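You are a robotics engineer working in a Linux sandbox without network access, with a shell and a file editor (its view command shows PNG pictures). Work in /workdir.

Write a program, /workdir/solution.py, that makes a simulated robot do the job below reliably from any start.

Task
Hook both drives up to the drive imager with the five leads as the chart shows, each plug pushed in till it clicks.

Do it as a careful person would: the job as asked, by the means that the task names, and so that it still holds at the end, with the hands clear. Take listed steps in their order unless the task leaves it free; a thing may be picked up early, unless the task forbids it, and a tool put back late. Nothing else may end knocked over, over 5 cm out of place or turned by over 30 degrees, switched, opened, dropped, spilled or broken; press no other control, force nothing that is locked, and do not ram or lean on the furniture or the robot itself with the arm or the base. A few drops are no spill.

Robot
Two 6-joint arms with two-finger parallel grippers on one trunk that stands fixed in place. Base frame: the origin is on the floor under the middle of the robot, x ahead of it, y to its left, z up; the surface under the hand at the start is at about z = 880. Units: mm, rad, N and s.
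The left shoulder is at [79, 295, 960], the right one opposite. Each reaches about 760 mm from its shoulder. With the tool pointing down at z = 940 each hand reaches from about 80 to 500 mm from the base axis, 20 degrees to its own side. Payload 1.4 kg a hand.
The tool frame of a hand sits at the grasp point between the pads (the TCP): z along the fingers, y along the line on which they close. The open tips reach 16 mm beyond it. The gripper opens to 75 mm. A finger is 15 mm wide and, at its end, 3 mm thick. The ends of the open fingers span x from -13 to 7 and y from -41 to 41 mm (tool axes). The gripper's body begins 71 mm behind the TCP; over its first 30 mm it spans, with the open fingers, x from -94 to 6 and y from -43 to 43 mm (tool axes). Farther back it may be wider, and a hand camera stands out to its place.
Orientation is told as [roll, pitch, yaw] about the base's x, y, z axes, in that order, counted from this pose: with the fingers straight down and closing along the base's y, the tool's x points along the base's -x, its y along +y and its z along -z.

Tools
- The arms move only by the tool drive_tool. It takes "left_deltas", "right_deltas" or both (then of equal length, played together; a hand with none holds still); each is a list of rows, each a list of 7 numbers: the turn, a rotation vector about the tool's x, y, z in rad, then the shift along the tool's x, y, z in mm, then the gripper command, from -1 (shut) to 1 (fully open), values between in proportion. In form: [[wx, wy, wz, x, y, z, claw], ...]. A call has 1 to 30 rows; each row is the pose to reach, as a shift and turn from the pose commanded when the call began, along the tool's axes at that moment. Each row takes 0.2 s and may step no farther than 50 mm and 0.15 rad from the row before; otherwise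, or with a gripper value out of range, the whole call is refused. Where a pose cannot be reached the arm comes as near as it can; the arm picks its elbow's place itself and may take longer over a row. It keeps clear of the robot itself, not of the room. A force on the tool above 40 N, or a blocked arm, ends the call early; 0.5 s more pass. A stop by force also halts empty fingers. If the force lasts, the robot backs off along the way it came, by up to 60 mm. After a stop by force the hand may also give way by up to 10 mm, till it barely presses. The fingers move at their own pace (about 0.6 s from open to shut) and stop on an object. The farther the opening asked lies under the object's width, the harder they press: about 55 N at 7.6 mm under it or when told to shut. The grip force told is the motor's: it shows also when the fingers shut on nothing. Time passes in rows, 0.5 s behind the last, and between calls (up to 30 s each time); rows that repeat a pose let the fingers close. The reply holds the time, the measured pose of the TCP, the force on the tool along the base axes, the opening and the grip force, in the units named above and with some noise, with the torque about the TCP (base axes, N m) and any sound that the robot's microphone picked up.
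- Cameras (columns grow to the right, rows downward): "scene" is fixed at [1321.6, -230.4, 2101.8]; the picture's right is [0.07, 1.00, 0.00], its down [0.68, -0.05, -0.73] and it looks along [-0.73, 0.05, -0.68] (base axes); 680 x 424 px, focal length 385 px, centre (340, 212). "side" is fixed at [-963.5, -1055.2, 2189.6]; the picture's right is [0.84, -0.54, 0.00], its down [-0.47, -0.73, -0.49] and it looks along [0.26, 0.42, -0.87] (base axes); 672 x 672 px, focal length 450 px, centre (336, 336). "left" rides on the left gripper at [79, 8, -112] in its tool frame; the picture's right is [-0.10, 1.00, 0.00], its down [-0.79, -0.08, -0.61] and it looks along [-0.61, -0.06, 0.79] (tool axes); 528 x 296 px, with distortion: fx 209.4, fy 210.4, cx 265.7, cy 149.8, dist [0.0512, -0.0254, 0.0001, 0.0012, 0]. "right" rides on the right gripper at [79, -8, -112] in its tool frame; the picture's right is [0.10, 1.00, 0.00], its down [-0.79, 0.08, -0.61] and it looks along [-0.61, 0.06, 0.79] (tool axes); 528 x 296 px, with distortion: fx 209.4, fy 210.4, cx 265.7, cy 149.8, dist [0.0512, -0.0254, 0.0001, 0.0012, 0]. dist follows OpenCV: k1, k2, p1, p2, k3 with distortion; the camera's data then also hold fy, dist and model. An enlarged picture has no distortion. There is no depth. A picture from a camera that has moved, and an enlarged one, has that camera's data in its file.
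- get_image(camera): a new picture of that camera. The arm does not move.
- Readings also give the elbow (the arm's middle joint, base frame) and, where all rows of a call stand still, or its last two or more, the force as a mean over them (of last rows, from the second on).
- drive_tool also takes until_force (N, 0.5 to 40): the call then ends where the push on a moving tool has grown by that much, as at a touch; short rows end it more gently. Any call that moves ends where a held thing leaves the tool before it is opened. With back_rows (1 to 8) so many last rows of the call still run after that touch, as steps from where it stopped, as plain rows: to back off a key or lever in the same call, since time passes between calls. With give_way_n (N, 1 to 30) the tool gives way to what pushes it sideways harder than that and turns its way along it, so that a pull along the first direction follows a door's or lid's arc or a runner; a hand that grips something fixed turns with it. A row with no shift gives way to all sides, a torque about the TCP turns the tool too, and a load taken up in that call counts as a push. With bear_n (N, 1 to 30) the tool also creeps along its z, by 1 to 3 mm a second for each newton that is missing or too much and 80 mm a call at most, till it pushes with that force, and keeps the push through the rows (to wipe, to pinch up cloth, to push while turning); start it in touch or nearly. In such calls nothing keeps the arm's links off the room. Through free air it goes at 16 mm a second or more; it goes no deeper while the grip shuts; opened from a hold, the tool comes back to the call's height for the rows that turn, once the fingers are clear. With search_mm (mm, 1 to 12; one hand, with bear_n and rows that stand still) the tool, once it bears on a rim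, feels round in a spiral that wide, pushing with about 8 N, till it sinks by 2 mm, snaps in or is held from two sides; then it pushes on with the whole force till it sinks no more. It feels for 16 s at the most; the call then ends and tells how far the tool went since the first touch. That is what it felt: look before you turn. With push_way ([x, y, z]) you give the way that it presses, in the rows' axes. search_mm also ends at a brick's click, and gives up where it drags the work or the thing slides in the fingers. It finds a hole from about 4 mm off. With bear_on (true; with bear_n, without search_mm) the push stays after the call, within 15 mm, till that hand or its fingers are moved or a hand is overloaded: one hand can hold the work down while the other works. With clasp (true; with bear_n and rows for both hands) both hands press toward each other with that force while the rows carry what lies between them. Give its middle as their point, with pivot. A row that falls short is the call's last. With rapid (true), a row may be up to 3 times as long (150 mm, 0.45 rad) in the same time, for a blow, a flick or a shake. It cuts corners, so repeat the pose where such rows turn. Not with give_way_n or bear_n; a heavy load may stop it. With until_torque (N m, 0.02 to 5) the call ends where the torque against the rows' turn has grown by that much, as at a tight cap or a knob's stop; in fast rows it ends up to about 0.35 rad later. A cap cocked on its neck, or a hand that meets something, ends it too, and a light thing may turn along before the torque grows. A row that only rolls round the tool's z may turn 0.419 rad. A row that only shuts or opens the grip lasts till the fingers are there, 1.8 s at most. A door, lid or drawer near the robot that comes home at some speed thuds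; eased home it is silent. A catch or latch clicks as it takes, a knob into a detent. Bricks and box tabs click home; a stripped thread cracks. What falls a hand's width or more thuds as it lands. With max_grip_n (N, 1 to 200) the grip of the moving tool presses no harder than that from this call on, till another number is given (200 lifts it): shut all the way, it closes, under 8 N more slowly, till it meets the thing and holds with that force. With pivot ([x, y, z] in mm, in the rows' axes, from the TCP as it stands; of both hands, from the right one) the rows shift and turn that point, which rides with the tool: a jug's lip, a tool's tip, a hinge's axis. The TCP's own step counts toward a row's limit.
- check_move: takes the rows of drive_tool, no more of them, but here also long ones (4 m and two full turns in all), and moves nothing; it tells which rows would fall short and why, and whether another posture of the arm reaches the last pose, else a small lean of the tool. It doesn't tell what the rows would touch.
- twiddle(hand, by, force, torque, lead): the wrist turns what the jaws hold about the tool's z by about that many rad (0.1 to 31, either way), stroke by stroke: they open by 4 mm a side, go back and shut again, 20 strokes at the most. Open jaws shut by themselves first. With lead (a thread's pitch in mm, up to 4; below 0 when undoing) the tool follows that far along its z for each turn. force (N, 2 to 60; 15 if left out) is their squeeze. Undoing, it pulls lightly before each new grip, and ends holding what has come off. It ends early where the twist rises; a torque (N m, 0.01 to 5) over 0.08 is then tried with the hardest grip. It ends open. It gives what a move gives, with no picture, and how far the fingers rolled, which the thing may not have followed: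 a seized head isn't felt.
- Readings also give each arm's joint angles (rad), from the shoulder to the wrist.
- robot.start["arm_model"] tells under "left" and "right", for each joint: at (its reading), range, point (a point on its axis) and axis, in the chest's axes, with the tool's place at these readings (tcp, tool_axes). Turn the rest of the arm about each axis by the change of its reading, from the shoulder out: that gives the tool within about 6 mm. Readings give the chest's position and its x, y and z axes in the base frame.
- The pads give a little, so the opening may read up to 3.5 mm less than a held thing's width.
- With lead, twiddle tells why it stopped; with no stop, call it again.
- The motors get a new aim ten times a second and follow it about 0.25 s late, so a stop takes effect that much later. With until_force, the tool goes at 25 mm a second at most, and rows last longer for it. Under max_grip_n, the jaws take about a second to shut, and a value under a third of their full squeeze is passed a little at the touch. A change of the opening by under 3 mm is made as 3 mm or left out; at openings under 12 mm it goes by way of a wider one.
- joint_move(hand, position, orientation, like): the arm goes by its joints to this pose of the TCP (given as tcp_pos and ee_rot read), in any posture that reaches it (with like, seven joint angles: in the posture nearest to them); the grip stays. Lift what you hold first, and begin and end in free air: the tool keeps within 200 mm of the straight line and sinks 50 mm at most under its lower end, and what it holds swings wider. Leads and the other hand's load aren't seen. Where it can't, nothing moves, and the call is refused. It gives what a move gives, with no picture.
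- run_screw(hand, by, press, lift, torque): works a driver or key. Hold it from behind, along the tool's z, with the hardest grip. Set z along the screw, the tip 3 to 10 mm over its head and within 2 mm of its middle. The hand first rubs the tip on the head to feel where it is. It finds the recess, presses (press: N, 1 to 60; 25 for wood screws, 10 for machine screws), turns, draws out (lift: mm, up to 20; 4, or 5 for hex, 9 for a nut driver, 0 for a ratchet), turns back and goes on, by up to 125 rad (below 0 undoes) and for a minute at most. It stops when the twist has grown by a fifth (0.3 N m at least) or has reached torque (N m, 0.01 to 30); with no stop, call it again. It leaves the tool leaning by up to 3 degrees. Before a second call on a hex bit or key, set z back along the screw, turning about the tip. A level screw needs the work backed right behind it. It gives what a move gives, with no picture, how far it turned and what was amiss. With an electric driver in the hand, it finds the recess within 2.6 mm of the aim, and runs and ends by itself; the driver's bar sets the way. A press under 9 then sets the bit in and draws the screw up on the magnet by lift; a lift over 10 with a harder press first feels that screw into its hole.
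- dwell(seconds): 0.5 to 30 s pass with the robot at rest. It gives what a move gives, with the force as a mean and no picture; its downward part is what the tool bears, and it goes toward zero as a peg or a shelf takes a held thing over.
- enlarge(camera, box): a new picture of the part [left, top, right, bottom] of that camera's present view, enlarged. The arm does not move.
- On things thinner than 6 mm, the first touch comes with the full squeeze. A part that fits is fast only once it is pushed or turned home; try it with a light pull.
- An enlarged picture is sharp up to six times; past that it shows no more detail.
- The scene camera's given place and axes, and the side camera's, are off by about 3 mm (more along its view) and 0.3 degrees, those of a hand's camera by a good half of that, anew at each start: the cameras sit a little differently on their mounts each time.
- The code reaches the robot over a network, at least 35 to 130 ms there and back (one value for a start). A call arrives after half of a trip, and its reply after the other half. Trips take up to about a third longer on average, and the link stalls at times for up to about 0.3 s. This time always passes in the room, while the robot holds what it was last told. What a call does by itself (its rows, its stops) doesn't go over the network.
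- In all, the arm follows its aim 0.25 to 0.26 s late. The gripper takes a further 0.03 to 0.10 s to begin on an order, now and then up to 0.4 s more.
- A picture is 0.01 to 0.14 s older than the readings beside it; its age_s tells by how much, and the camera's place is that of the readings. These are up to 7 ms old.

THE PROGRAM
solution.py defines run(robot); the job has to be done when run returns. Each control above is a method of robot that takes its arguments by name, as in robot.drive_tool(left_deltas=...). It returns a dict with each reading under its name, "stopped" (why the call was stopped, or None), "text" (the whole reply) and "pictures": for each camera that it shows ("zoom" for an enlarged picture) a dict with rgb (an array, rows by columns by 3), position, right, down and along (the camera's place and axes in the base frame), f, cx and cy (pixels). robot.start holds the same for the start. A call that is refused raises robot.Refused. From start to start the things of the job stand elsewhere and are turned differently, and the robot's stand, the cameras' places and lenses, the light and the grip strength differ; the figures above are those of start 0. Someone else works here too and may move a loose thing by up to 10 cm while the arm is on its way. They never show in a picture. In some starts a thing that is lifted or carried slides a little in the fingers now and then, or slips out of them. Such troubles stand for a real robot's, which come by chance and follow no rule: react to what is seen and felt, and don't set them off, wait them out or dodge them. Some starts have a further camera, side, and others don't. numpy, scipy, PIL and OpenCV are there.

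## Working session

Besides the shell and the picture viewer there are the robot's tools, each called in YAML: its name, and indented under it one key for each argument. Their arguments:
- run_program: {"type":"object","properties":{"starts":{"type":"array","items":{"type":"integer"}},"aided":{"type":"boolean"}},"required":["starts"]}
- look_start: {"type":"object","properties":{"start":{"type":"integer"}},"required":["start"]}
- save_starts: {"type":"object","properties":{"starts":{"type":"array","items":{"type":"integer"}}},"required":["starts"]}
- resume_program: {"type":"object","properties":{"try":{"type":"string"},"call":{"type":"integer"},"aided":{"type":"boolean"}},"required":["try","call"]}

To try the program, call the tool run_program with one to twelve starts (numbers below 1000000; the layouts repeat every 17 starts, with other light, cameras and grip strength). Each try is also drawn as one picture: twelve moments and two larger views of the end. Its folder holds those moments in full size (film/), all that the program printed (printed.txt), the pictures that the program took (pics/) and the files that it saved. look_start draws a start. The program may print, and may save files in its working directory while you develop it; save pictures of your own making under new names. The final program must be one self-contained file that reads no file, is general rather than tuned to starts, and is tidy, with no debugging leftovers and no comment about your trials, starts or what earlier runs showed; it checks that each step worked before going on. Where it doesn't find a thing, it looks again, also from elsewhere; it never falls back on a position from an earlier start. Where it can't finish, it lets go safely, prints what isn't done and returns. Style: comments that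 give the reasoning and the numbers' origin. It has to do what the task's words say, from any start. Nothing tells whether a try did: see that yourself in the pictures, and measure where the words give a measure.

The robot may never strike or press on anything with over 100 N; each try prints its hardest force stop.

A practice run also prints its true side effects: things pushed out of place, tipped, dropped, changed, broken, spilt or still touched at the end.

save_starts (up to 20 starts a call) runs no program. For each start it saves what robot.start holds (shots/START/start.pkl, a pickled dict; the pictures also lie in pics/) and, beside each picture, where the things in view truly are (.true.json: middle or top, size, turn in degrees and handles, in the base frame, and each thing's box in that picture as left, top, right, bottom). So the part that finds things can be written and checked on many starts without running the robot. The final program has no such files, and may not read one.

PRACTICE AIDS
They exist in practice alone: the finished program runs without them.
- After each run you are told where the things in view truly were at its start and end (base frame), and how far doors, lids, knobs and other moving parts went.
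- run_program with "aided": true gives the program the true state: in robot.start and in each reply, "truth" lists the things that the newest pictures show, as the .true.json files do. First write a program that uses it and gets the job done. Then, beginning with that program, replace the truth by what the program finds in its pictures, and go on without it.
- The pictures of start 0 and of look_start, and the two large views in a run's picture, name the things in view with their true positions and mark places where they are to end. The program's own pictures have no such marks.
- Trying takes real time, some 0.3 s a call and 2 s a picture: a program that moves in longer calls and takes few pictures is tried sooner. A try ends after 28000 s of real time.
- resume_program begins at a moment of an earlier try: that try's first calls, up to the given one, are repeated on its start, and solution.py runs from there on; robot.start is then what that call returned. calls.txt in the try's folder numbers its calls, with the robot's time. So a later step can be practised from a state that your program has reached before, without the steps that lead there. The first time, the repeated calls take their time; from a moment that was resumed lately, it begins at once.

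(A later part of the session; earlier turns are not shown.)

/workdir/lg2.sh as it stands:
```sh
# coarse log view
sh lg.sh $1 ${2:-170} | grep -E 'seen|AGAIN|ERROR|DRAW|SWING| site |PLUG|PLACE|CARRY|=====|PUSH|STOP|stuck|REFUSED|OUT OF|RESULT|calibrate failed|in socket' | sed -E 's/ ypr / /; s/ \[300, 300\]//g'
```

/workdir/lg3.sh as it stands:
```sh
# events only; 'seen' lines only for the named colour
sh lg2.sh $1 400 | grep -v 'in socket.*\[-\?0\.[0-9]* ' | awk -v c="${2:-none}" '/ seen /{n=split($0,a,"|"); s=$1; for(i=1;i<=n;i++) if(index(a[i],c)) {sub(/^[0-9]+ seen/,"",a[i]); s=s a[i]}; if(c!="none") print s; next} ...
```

```bash
cd /workdir && ls && sh lg3.sh runs/047_start5018 yellow 200 | tail -n 120
```

```text
b.sh
ba.py
ba0.pkl
ba1.pkl
ba2.py
cal.py
cams.py
cs.py
dev.py
disp.py
drift.py
ed.py
final.py
gv.py
hue.py
lay.py
lg.sh
lg2.sh
lg3.sh
lib.py
mkreplay.py
mont.py
pic.py
pics
ps.py
rp.py
rp2.py
runs
sfm.pkl
sfm.py
shots
sol_024.py
sol_028.py
sol_030.py
sol_040.py
sol_043.py
sol_keep.py
solution.py
src
src_022
src_024
src_030
src_040
src_043
st.py
start0
t1.py
t2.py
t3.py
t4.py
t5.py
t6.py
t7.py
t8.py
v
x1.py
x2.py
x3.py
x4.py
x5.py
x6.py
x7.py
x8.py
x9.py
x_base.py
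xc.py
151
CARRY red [-78 -140] by left at [-219 -92] longer 150 to 264 cost 0 39
181
PLUG red [-74 231 5] [-3 -0 2] to 43 left tilt 0
218
PLUG red [-97 217 5] [61 -0 -0] to 210 left tilt 0
===== ('source power', 'imager source power')
248
253 yellow (186,303,-18) (205,356,-19)
CARRY yellow [195 329] by left at [53 382] longer 150 to 294 cost 0 33
calibrate failed
282 yellow (-64,333,2) (-73,255,-4)
PLUG yellow [-73. 255 5.] [-4 0 1] to 90 left tilt 0
306 yellow (-73,283,59) [300]
PLUG yellow [-73 283 5.] [59 -0 1] to 249 left tilt 0
===== ('imager target power', 'target power')
338
343 yellow (208,-348,35) (240,-394,35) [132, 42]
353 yellow (208,-348,35) (240,-394,35) [132, 42]
 site -168 for yellow taken by blue 564
CARRY blue [-72 -264] by right at [-220 -276] longer 150 to -300 cost 0 36
384
389 yellow (208,-348,35) (240,-394,35) [132, 42]
399 yellow (208,-348,35) (240,-394,35) [132, 42]
CARRY yellow [224 -371] by right at [104 -412] longer 198 to -168 cost 397 411
433 yellow (-146,-244,-94) (-167,-74,66 SIDE) [162, 102]
438 yellow (-146,-244,-94) (-167,-74,66 SIDE) [162, 102]
448 yellow (-147,-242,-95) (-168,-75,67 SIDE) [180, 102]
CARRY yellow [-157 -159] by right at [-169 -89] longer 150 to -114 cost 0 8
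 CARRY FAILED
474 yellow (-146,-245,-94) (-164,-73,64 SIDE) [162, 102]
479 yellow (-146,-245,-94) (-164,-73,64 SIDE) [162, 102]
489 yellow (-147,-243,-94) (-164,-74,66 SIDE) [252, 102]
CARRY yellow [-155 -158] by right at [-196. -154] longer 150 to -114 cost 0 8
518 yellow (-103,-119,-3) (-204,-34,76 SIDE) [162, 114]
523 yellow (-103,-119,-3) (-204,-34,76 SIDE) [162, 114]
533 yellow (-205,-35,76 SIDE) (-103,-120,-3) [180, 174]
CARRY yellow [-154 -78] by right at [-202 -41] longer 150 to -126 cost 0 9
 CARRY FAILED
560 yellow (-204,-34,75 SIDE) (-103,-119,-3) [168, 162]
565 yellow (-204,-34,75 SIDE) (-103,-119,-3) [168, 162]
575 yellow (-205,-34,76 SIDE) (-103,-120,-2) [180, 174]
CARRY yellow [-154 -77] by right at [-107 -129] longer 150 to -126 cost 10 19
 CARRY FAILED
599 yellow (-204,-33,76 SIDE) (-102,-119,-3) [168, 162]
604 yellow (-204,-33,76 SIDE) (-102,-119,-3) [168, 162]
614 yellow (-103,-121,-3) (-204,-35,76 SIDE) [174, 174]
CARRY yellow [-153 -78] by right at [-201 -39] longer 150 to -126 cost 80 89
 CARRY FAILED
641 yellow (-203,-32,75 SIDE) (-105,-119,-3) [168, 162]
646 yellow (-203,-32,75 SIDE) (-105,-119,-3) [168, 162]
656 yellow (-203,-34,75 SIDE) (-105,-121,-4) [174, 168]
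CARRY yellow [-154 -77] by right at [-106 -121] longer 150 to -126 cost 90 99
calibrate failed
 CARRY FAILED
681 yellow (-202,-32,75 SIDE) (-104,-119,-4) [168, 162]
686 yellow (-202,-32,75 SIDE) (-104,-119,-4) [168, 162]
696 yellow (-203,-33,76 SIDE) (-105,-121,-4) [174, 168]
CARRY yellow [-154 -77] by left at [-141 -120] longer 186 to -126 cost 104 124
 CARRY FAILED
724 yellow (-202,-31,74 SIDE) (-105,-125,-6) [168, 162]
729 yellow (-202,-31,74 SIDE) (-105,-125,-6) [168, 162]
739 yellow (-105,-127,-6) (-203,-34,74 SIDE) [174, 174]
CARRY yellow [-154 -80] by left at [-210 -73] longer 186 to -126 cost 104 124
772 yellow (-96,-170,-12) (-205,-65,78 SIDE) [186, 186]  yellow (-209,-152,82 SIDE) [30]
777 yellow (-96,-170,-12) (-205,-65,78 SIDE) [186, 186]  yellow (-209,-152,82 SIDE) [30]
787 yellow (-97,-168,-13) (-205,-65,78 SIDE) [192, 192]  yellow (-209,-152,82 SIDE) [30]
CARRY yellow [-151 -116] by left at [-208 -83] longer 150 to -72 cost 0 148
 CARRY FAILED
813 yellow (-96,-169,-12) (-212,-64,84 SIDE) [192, 186]
818 yellow (-96,-169,-12) (-212,-64,84 SIDE) [192, 186]
828 yellow (-212,-64,84 SIDE) (-96,-168,-15) [198, 198]
CARRY yellow [-154 -116] by right at [-116 -168] longer 150 to -156 cost 10 18
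 CARRY FAILED
852 yellow (-94,-169,-12) (-211,-64,84 SIDE) [192, 186]
857 yellow (-94,-169,-12) (-211,-64,84 SIDE) [192, 186]
867 yellow (-95,-168,-15) (-211,-64,84 SIDE) [198, 192]
CARRY yellow [-153 -116] by right at [-212 -86] longer 150 to -156 cost 80 88
 CARRY FAILED
893 yellow (-94,-169,-12) (-221,-64,90 SIDE) [198, 192]
CARRY yellow [-157 -116] by right at [-115 -164] longer 150 to -156 cost 90 98
922 yellow (-66,-26,22) (-202,-167,-110 SIDE) [300, 210]
CARRY yellow [-134 -97] by left at [-99 -38] longer 150 to -102 cost 0 16
955 yellow (-206,-124,-67) [198]
960 yellow (-206,-124,-67) [198]
970 yellow (-206,-124,-67) [198]
CARRY yellow [-206 -124] by right at [-268 14] longer 162 to -138 cost 12 22
calibrate failed
 CARRY FAILED
===== ('imager target data', 'target data')
994 yellow (-206,-124,-67) [198]
PLUG blue [-80 -268 5] [2 -0 -0] to -92 right tilt 0
1017 yellow (-206,-125,-67) [132]
PLUG blue [-85 -271 5] [-59 0 1] to -229 right tilt 0
===== ('source serial', 'imager source serial')
===== ('source data', 'imager source data')
===== ('source power', 'imager source power')
===== ('imager target power', 'target power')
1084 yellow (-206,-124,-67) [198]
1089 yellow (-206,-124,-67) [198]
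1099 yellow (-206,-124,-67) [198]
CARRY yellow [-206 -124] by right at [-267 16] longer 162 to -318 cost 92 412
calibrate failed
1128
1133
1143
1149
1166
===== ('imager target data', 'target data')
===== ('source serial', 'imager source serial')
===== ('source data', 'imager source data')
===== ('source power', 'imager source power')
===== ('imager target power', 'target power')
1218
1223
1233
1239
1256
===== ('imager target data', 'target data')
RESULT [(<<run_path>.Link object at 0x7f0a881c1350>, 'imager target power', 'empty'), (<<run_path>.Link object at 0x7f0a881c1350>, 'target power', 'empty')]
```

```bash
cd /workdir && wc -l src/*.py && cat src/d_skill.py
```

```text
   122 src/a_geom.py
   159 src/b2_plug.py
   175 src/b3_plan.py
   218 src/b_view.py
   307 src/c_arm.py
   454 src/d_skill.py
    68 src/dbg.py
   471 src/e_job.py
  1974 total


# ---------------------------------------------------------------- carrying a lead by its cord

PLUG_LENGTH = BOOT_LENGTH + 2 * HALF_BODY + TIP_LENGTH
FINGER_TIP = 16.0          # how far the fingers reach beyond the TCP
LANDING_X = -38.0          # where the hanging plugs touch down, clear of the devices' fronts
LAID_HALF = 39.0           # and how far to each side of the lead's middle
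BOOT_X = -2 * HALF_BODY - BOOT_LENGTH       # where the cord leaves a plug that is home


def lean_of(tool):
    return np.arccos(np.clip(-tool[2, 2], -1, 1))


def hanging_height(length):
    """The tool's height when a plug on this much cord just touches the bench; the bend takes up 12 mm."""
    return FINGER_TIP + length + PLUG_LENGTH - 12


class CordGrip:
    """A way to pinch a cord that runs this way at a point, this far along it from a plug."""

    def __init__(self, arm, point, way, yaw, along):
        self.arm, self.point, self.way, self.along = arm, point, way, along
        self.longer = max(along, CORD_LENGTH - along)
        self.tool = tool_pose((*point, FINGER_TIP), yaw, 0)
        for _ in range(2):      # a leaning finger touches with its rear corner
            rot = arm.eased(pose(turn("z", yaw) @ DOWN, self.tool[:3, 3]))[:3, :3]
            self.tool = pose(rot, (*point, 0) - rot @ (1 + 6 * np.clip(-5 * rot[2, 0], -1, 1), 0, FINGER_TIP))
        self.cost = None

    def lay_path(self, y):
        """Over the site, down till the plugs touch, then back and down as fast as cord is paid out."""
        hanging = hanging_height(self.longer)
        end = -222 + 0.6 * max(0, self.longer - 180)      # a short end sticks out and lands beside the hand
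        spots = [(LANDING_X, hanging + 65), (LANDING_X, hanging), (LANDING_X - 22, hanging - 12),
                 (LANDING_X - 65, hanging - 47), (end + 38, 70), (end, 21)]
        y += 8 * self.arm.sign                            # it hangs that far toward the fingers' front
        return [self.arm.eased(tool_pose((x, y, z), -self.arm.sign * np.pi / 2, 0)) for x, z in spots]

    def draw_path(self):
        """Along the cord and toward the bench's front edge, 10 mm above the mat. The stiff cord tries
        to straighten, and would spring a plug that got near that edge over it."""
        way = np.array([np.cos(self.way) - 1.1, np.sin(self.way)])
        end = np.maximum(self.point + 45 * way / np.linalg.norm(way), (min(-215, self.point[0]), UPSTAND_Y + 90))
        return [self.arm.eased(shift(*(end - self.point), 10) @ self.tool)]

    def swing_path(self, home, bend):
        """For a lead that is in the socket at home: up till its loose plug hangs, round till the cord
        has bent that far from straight out (rad, to the left), then down and back as cord is paid
        out. Places are in lengths of the cord between socket and hand, which is never drawn taut."""
        length, hanging = CORD_LENGTH - self.along, hanging_height(self.along)
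        turned, side = -bend - wrap(self.way), np.sign(bend)
        x, y = (self.point - (BOOT_X, home)) / length * (1, side)
        path = []
        for x, y, z, share in ((x, y, 50, 0), (x, y, hanging + 25, 0), (-0.6, 0.2, hanging + 25, 0.5),
                               (-0.44, 0.54, hanging + 25, 1), (-0.44, 0.54, hanging, 1),
                               (-0.51, 0.45, hanging - 12, 1), (-0.62, 0.3, hanging / 2 + 15, 1), (-0.73, 0.15, 21, 1)):
            most = np.sqrt(max(0.87**2 - ((z - SOCKET_Z) / length) ** 2, 0.1))
            x, y = length * min(1, most / np.hypot(x, y)) * np.array([x, y * side])
            yaw = heading(self.tool) + np.pi + share * turned
            path.append(self.arm.eased(tool_pose((BOOT_X + x, home + y, z), yaw, 0)))
        return path


def cord_grips(arm, lead, plan, avoid, along=CORD_LENGTH / 2):
    """The ways in which this arm can take a lead about this far along its cord, the best first."""
    heights, clearance, inland = plan.heights(), plan.clearance(lead), distance_to(~plan.mat)
    looming = cv2.dilate(heights, disc(8))      # seen from near, the cord may lie that far from the plan's
    grips = []
    for cord in lead.cords:
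        ways = np.unwrap(np.arctan2(*np.diff(cord, axis=0).T[::-1]))
        for k in range(3 if lead.unseen > 20 else 7, min(len(cord) - 2, 27), 2):
            point, way = cord[k], ways[k - 1:k + 1].mean()
            room = read_plan(clearance, [point])[0]
            if room < 9 or read_plan(inland, [point])[0] < 3:
                continue
            for reverse, skew in itertools.product((0, np.pi), (0, 0.4, -0.4)):
                grip = CordGrip(arm, point, way, way + reverse + skew, lead.unseen + k * STRIDE)
                lean, uneven = lean_of(grip.tool), abs(grip.tool[2, 1])
                if (arm.slack(grip.tool) < -0.02 or lean > 0.7 or uneven > 0.22
                        or not keeps_clear(heights, grip.tool, 22)):
                    continue
                # Laid with the same turn of its U, the lead keeps the same side up.
                same_side = wrap(-np.sign(ways[-1] - ways[0] + 1e-9) * np.pi / 2 + reverse)
                # Fingers that lean or stand uneven get only a shallow hold on a cord.
                grip.cost = (0.08 * (grip.along - along) ** 2 + 40 * lean + 500 * max(0, lean - 0.3) + 300 * uneven
                             + 25 * abs(skew) + 6 * max(0, 16 - room) + 60 * (abs(same_side + arm.sign * np.pi / 2) > 1)
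                             + 100 * (not keeps_clear(looming, grip.tool, 22))
                             + 80 * sum(np.linalg.norm(point - spot) < 30 for spot in avoid))
                grips.append(grip)
    # Grips at much the same place and turn stand or fall together, so one of each will do.
    distinct = {}
    for grip in sorted(grips, key=lambda grip: grip.cost):
        distinct.setdefault((*np.round(grip.point / 30), np.round(heading(grip.tool) / 1.2)), grip)
    return list(distinct.values())[:10]


def cord_offset(view, hidden, lead, point):
    """How far from where the plan has it the cord lies round this point; None if it isn't found.
    What is hidden counts neither way, and along a straight cord the least shift is taken."""
    line = np.vstack([np.linspace(cord[:-1], cord[1:], 2, endpoint=False).reshape(-1, 2) for cord in lead.cords])
    distance = np.linalg.norm(line - point, axis=1)
    line, weight = line[distance < 50], np.exp(-(distance[distance < 50] / 25) ** 2)
    shifts = np.stack(np.meshgrid(*[np.arange(-30, 30.1)] * 2), -1).reshape(-1, 2)
    uv = view.project(np.insert(line[:, None] + shifts, 2, CORD_RADIUS, axis=2))
    mm = view.f / apply(inv(view.camera), (*point, 0))[2]
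    found = sample(cv2.GaussianBlur(view.maps[lead.colour], (0, 0), 1.2 * mm), uv)
    score = weight @ np.where(view.inside(uv) & (sample(hidden, uv) < 0.5), found, 0.3) / weight.sum()
    best = (score - 0.004 * np.linalg.norm(shifts, axis=1)).argmax()
    log("   cord offset", shifts[best], round(score[best], 2))  #dbg
    return shifts[best] if score[best] > 0.42 else None


def holds_cord(arm, least=0.8):
    """A cord reads about 2 mm in the shut fingers, nothing 0, and two cords over 5."""
    return least < arm.get("width") < 4.0


def pinch(lead, grip, plan):
    """Take a lead by its cord. The bench's height is unsure by 4 mm, so the fingers feel for it."""
    arm = grip.arm
    if not arm.travel(shift(z=130) @ grip.tool, opening=22):
        return False
    arm.calibrate([arm.look()], plan.seated)
    if not arm.travel(shift(z=30) @ grip.tool):
        return False
    view = arm.look((*grip.point, CORD_RADIUS), 170)
    offset = cord_offset(view, np.maximum(arm.hidden_by_hand(view), view.covered_by(DEVICES)), lead, grip.point)
    if offset is None:
        return False
    # Where the cord lies nearer to something than was thought, a spot a little along it will do.
    way, heights = np.array([np.cos(grip.way), np.sin(grip.way)]), plan.heights()
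    tools = [shift(*(offset + along * way), 0) @ grip.tool for along in (0, -6, 6, -12, 12)]
    tools = [tool for tool in tools if keeps_clear(heights, shift(z=4) @ tool, 18)]
    if not tools:
        return False
    arm.touch_down(tools[0], beyond=5)
    state(arm, "   down")  #dbg
    arm.move(opening=0, hold=4)
    state(arm, "   shut")  #dbg
    # Under 1.3 mm only the tips' edges have it: lifted, it would slip out or get stuck on one of them.
    lifted = holds_cord(arm, 1.3) and arm.move(shift(z=12) @ arm.tool(), speed=0.3, hold=0)
    arm.catch_up()
    return lifted


def release_cord(arm):
    arm.move(opening=30, hold=2)
    here = arm.tool()
    arm.travel(shift(z=max(0, 130 - here[2, 3])) @ here)


def over_the_edge(arm, colour):
    """Whether the cord that the hand has laid down runs toward the bench's front edge: a strip of
    14 mm there, 20 mm behind the fingers, then shows some 60 square mm of it."""
    view = arm.look()
    uv = view.project(block(np.arange(-256, -242), arm.tool()[1, 3] + np.arange(-130, 130), (CORD_RADIUS,)))
    area = np.sum(view.inside(uv) & (sample(view.maps[colour] * (1 - arm.hidden_by_hand(view)), uv) > 0.5))
    log("   over the edge", area)  #dbg
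    return area > 30


def carry(lead, grip, y, plan):
    """Lift a lead by its cord till the plugs hang, and lay it down with them facing the devices. A plug
    that topples the wrong way goes over the front edge and would draw the lead after it, so it is
    lifted again before the fingers open."""
    arm, path = grip.arm, grip.lay_path(y)
    # Rising toward the plugs lifts them from where they lie instead of dragging them.
    over = grip.point + 0.7 * (lead.middle - grip.point) * (lead.middle[0] < LANDING_X + 30)
    top = tool_pose((over[0], max(over[1], UPSTAND_Y + 125), path[0][2, 3]), -arm.sign * np.pi / 2, 0)
    carried = pinch(lead, grip, plan)
    for lift in [[shift(z=25) @ arm.tool(), top]] + [[shift(z=60) @ path[-1]]] * 2:
        carried = carried and arm.move(*lift, *path[:2], speed=0.6, smooth=True) and holds_cord(arm)
        arm.catch_up()
        carried = carried and arm.move(*path[2:], speed=0.5)
        state(arm, "   laid")  #dbg
        if not (carried and holds_cord(arm) and over_the_edge(arm, lead.colour)):
            break
    release_cord(arm)
    return carried


def draw(lead, grip, path, plan):
    """Move a lead's loose end by its cord."""
    if pinch(lead, grip, plan):
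        grip.arm.move(*path, speed=0.35)
    release_cord(grip.arm)


# ---------------------------------------------------------------- taking a plug and pushing it home

NOSE = HALF_BODY + TIP_LENGTH
# How far the fingers lean forward on a plug, the best first: at 0.5 their slanting front edge (see
# PAD) stands upright, clear of the device's top.
TILTS = (0.5, 0.62, 0.38, 0.74, 0.26)
PUSHES = (18, 26, 32, 38, 44)        # N, up to where the robot stops by itself
# A plug that hasn't clicked stops 2 to 3 mm short of its seat, and a picture tells that to about 1 mm.
HOME, HOME_IF_CLICKED = 1.4, 2.2
# A socket takes a plug from 1.3 mm off, and a picture may be as far out: so where the plug stays on
# the rim though it seems to be right, the spots round that are tried.
MOUTH_SPOTS = ((0, 0), (1.2, 0), (-1.2, 0), (0, 1.2), (0, -1.2))
# The joints give like springs (N mm / rad): measured from the lag behind the command under load.
STIFFNESS = np.array([80, 80, 80, 10, 10, 10]) * 1000.0


def plug_grip(plug, tilt, reverse=False):
    """The tool's pose on a plug's rear half, which leaves 6 mm between fingers and device when it
    is home. The fingers end 4.5 mm under its middle: on a flat plug, that is 1 mm above the mat."""
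    pitch = np.clip(-np.arcsin(plug[2, 0]), -0.25, 0.6)
    return (pose(turn("ZY", [heading(plug), pitch]), plug[:3, 3])
            @ tool_pose((-7, 0, -4.5 + 15 * np.cos(tilt) + 7 * np.sin(tilt)), reverse * np.pi, tilt))


def seat_of(y):
    """The pose of a plug that is home in the socket at y."""
    return shift(-HALF_BODY, y, SOCKET_Z)


def plug_solid(plug, kind, margin):
    half = np.array([-1, 1])
    return apply(plug, block((-HALF_BODY - BOOT_LENGTH - margin, NOSE + margin),
                             half * (WIDTH[kind] / 2 + margin), half * (THICKNESS / 2 + margin)))


def lies_flat(plug):
    """Shutting fingers roll a plug level from 30 degrees."""
    return abs(plug[2, 1]) < 0.5


def across(plug, kind):
    """How wide the plug is for level fingers."""
    return WIDTH[kind] if abs(plug[2, 1]) < 0.7 else THICKNESS


def can_take(arm, tool, width, heights):
    return arm.slack(tool) > 0 and keeps_clear(heights, tool, width + 10)


def in_hand(arm, view, colour, held):
    """The plug's pose in the tool's frame, found anew from this guess; None if it isn't there."""
    tool = view.camera @ inv(arm.camera_on_tool())
    best = (None, 0.0)
    for turned, reach in ((0, 2), (0, 5), (0.3, 5), (-0.3, 5)):
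        guess = tool @ held @ pose(turn("y", turned))
        spread = np.diag((np.array([0.02, 0.04, 0.02, 0.7, 0.4, 0.7]) * reach) ** 2)
        best = max(best, fit_plug(view, colour, guess, spread, reach), key=lambda fit: fit[1])
        if best[1] > 0.75:
            break
    if best[1] > 0.55:      # the first fit is held back by the guess
        best = fit_plug(view, colour, best[0], np.diag(np.array([0.04, 0.08, 0.04, 2, 1, 2]) ** 2), 1.5)
    log("    in hand", pstr(inv(tool) @ best[0]), round(best[1], 2))  #dbg
    return inv(tool) @ best[0] if best[1] > 0.55 else None


def shut_on(arm, width):
    """Tells whether the fingers hold something this wide; if not, they open again. The pads give
    by about 1 mm, and a cord pinched along with a plug would add 3."""
    arm.move(opening=0, hold=3)
    state(arm, "   shut")  #dbg
    if -2.6 < arm.get("width") - width < 0.6:
        return True
    arm.move(opening=width + 10, hold=2)
    return False


def take_plug(arm, colour, plug, plan, *grip):
    """Pick a plug off the bench with this grip. Gives its pose in the tool's frame, or None."""
    width = across(plug, KIND[colour])
    tool = plug_grip(plug, *grip)
    if not arm.travel(shift(z=100) @ tool, shift(z=28) @ tool, opening=width + 22):
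        return None
    # It may have been moved since the last look.
    arm.calibrate([arm.look()], plan.seated)
    found, share = plug_at(arm.look(plug[:3, 3], 100), colour, plug[:3, 3], heading(plug) + np.linspace(-0.3, 0.3, 5))
    log("   hover", found is not None and pstr(found), share)  #dbg
    if share > 0.55 and across(found, KIND[colour]) == width and abs(wrap(heading(found) - heading(plug))) < 0.4:
        tool = plug_grip(found, *grip)
        if keeps_clear(plan.heights(), tool, width + 8):
            arm.opening = width + 10
            short = arm.touch_down(tool, beyond=1)
            state(arm, "   down")  #dbg
            held = inv(arm.tool()) @ found
            if short < 5.5 and shut_on(arm, width):
                # The pads centre it and turn it square to themselves.
                square = np.sign(held[1, :3]) * (np.abs(held[1, :3]) == np.abs(held[1, :3]).max())
                held[:3, :3] = held[:3, :3] @ Rotation.align_vectors([held[1, :3]], [square])[0].as_matrix()
                held[1, 3] = 0
                return held
    arm.travel(shift(z=100) @ tool)
    return None


def pressing(arm, plug, held, force):
    """The command (as a reading) that keeps the held plug in this pose while it presses on with a
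    force: the joints are sent as far beyond their places as their springs give under it."""
    q = arm.joints_for(plug @ inv(held))[0]
    read = forward(arm.sign, q) @ held
    torques = jacobian(arm.sign, q, apply(read, (NOSE, 0, 0)))[3:].T @ read[:3, 0] * force
    return forward(arm.sign, q + torques / STIFFNESS)


class Insertion:
    """Brings a held plug to the socket at y and pushes it home."""

    def __init__(self, arm, colour, held, y, seated):
        self.arm, self.colour, self.held, self.y, self.seated = arm, colour, held, y, seated
        self.aim = arm.aim
        self.miss = None
        self.stuck = False           # whether the socket holds the plug, though it hasn't clicked

    def goal(self, depth):
        return shift(depth - TIP_LENGTH, *self.aim) @ seat_of(self.y)

    def tool_at(self, depth):
        return self.goal(depth) @ inv(self.held)

    def depth(self):
        return apply(self.arm.tool() @ self.held, (NOSE, 0, 0))[0]

    def press(self, *forces):
        return [pressing(self.arm, self.goal(2), self.held, force) for force in forces]

    def sight(self):
        """See plug and socket from where the hand is; False if either isn't recognised. The plug's
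        distance from the camera is unsure by 2 mm, so the miss is where the ray to its tip meets the device."""
        arm, mouth = self.arm, np.array([0, self.y, SOCKET_Z])
        close = arm.look(mouth - (10, 0, 0), 170)
        held = in_hand(arm, close, self.colour, self.held)
        if held is None:
            return False
        in_camera = inv(arm.camera_on_tool()) @ held
        # The fingers and the plugs hide much of a drive, so the imager has to be in view as well.
        wide = arm.look(mouth * (1, 0.75, 1), 360)
        if not arm.calibrate([wide, close], self.seated + [plug_solid(close.camera @ in_camera, KIND[self.colour], 2)]):
            return False
        self.held = arm.camera_on_tool() @ in_camera
        tip = apply(close.camera @ in_camera, (NOSE, 0, 0))
        ray = tip - close.camera[:3, 3]
        self.miss = (tip - ray * (tip[0] - 0.7) / ray[0] - mouth)[1:]
        log("    tip", pstr(shift(*-mouth) @ close.camera @ in_camera @ shift(NOSE)), "miss", self.miss, "aim", self.aim, "tcp", arm.get("tcp_pos"))  #dbg
        return True

    def well_held(self):
        """Whether the plug, which may slide or turn in the fingers, can still go home without
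        the fingers' meeting the device, or the hand camera's meeting the cords."""
        tool = self.tool_at(TIP_LENGTH)
        points = apply(tool, hand_points(WIDTH[KIND[self.colour]]))
        return lean_of(tool) < 1.0 and points[points[:, 2] < IMAGER_TOP, 0].max(initial=-99) < -0.5

    def push(self, force):
        """Tells whether the plug clicked. The push is kept under a second, after which the robot takes
        itself for blocked, and a rapid row allows for 12 N."""
        ramp = list(np.linspace(8, force, 1 + int(np.ceil((force - 8) / 12))))
        self.arm.drive(self.press(*ramp, *ramp[::-1], 4), rapid=True)
        log("   push", force, self.arm.reply.get("heard"), round(self.depth(), 1), self.arm.get("wrist_force"))  #dbg
        return "snap" in str(self.arm.reply.get("heard"))

    def push_home(self, forces=PUSHES):
        """Ever firmer pushes; tells whether the plug clicked."""
        for force in forces:
            if self.push(force):
                self.push(PUSHES[0])        # it may click 2 mm before its seat
                return True
            # A plug that has got no deeper is on the rim, where a firmer push would turn it.
            if self.depth() < 1.2 and not (self.sight() and self.depth() > 1.2):
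                break
        return False

    def back_off(self):
        """Draw the plug back gently; False if the socket holds it."""
        if self.arm.move(self.tool_at(-22), speed=0.6) and self.depth() < -6:
            return self.arm.move(self.tool_at(-13), speed=0.6)
        self.stuck = self.depth() > -6
        log("   stuck", self.depth())  #dbg
        return False

    def run(self):
        """Tells whether the plug is home."""
        arm, here = self.arm, self.arm.tool()
        # The cord is drawn along well before the plugs that are in, and over their cords.
        over = shift(z=36) @ self.tool_at(-16)
        rise = shift(np.clip(-45 - here[0, 3], -20, 0), 0, 22) @ here
        arm.travel(rise, speed=0.6, hold=0)
        if not arm.move(shift(z=over[2, 3] - rise[2, 3]) @ rise, shift(-20) @ over, over, self.tool_at(-13), speed=0.6):
            return False
        spots = list(MOUTH_SPOTS)
        for _ in range(8):
            if not (self.sight() and self.well_held()):
                return False
            # One unbroken run: started anew, the joints stick and jump. It ends leaning on with 4 N.
            rows = arm.rows_between(arm.true_from(arm.told), self.tool_at(-12), 0.5)
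            arm.drive(rows + [arm.read_for(self.tool_at(d)) for d in (-9, -6, -3, 0, 2)] + self.press(1, 2.5, 4, 4))
            if self.sight():
                miss = self.miss
                if self.depth() > -2.5 and min(np.abs(miss).max(), np.abs(miss - spots[0]).max()) < 1.4:
                    if self.push_home():
                        arm.aim = (arm.aim + self.aim) / 2
                        return True
                    spots = [spot for spot in spots if np.abs(miss - spot).max() > 0.7] or list(MOUTH_SPOTS)
                self.aim = np.clip(self.aim - 0.7 * np.clip(miss - spots[0], -4, 4), -6, 6)
            # The joints' friction accounts for 10 mm at most: beyond that, the cord is caught.
            if not self.back_off() or np.abs(self.miss).max() > 10:
                return False
        return False


def let_go(arm, width):
    """Stop pressing, open a little, since other plugs are near, and rise."""
    here = arm.tool()
    arm.move(here, hold=0)
    arm.move(opening=width + 10, hold=3)
    arm.travel(here @ shift(z=-22), shift(-10, 0, 55) @ here @ shift(z=-22), speed=0.6)


def set_down(arm, width, tool):
    """Carry the held plug to where the tool has this pose, put it on the mat and rise."""
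    if arm.get("width") > 1:
        here = arm.tool()
        clear = shift(np.clip(-60 - here[0, 3], -25, 0), 0, 0 if here[2, 3] > 40 else 20) @ here
        if arm.travel(clear, shift(z=85 - clear[2, 3]) @ clear, shift(z=70) @ tool, shift(z=25) @ tool, speed=0.6):
            arm.touch_down(shift(z=3) @ tool)
    let_go(arm, width)


def in_socket(view, colour, y):
    """How far the plug in the socket at y stands out of its seat; inf if no plug is there."""
    spread = np.diag(np.square([0.02, 0.03, 0.03, 3, 0.4, 0.3]))
    plug, share = max((fit_plug(view, colour, shift(-out) @ seat_of(y), spread, 2.5) for out in (0, 3.5)),
                      key=lambda fit: fit[1])
    log("   in socket", colour, y, pstr(inv(seat_of(y)) @ plug), round(share, 2))  #dbg
    return -HALF_BODY - plug[0, 3] if share > 0.45 else np.inf


def view_of_sockets(arm, y, seated, back):
    """A sharp picture from above of the sockets round y, pinned to the devices; None if that fails."""
    arm.travel(tool_pose((-back, y, 190), 0, 0), opening=75)
    views = [arm.look((0, 0.75 * y, SOCKET_Z), 480), arm.look((-10, y, SOCKET_Z), 180)]
    return views[1] if arm.calibrate(views, seated) else None


def push_again(arm, colour, y, out, seated, forces):
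    """Take a plug that stands out of its seat by this much, push and let go. Tells whether it clicked."""
    plug, width, clicked = shift(-out) @ seat_of(y), WIDTH[KIND[colour]], False
    tool = plug_grip(plug, TILTS[0])
    if arm.travel(shift(z=70) @ tool, shift(z=28) @ tool, opening=width + 12):
        if arm.touch_down(tool) < 5.5 and shut_on(arm, width):
            held = inv(arm.tool()) @ plug
            held[1, 3] = 0
            insertion = Insertion(arm, colour, held, y, seated)
            clicked = insertion.sight() and insertion.push_home(forces)
    let_go(arm, width)
    return clicked
```

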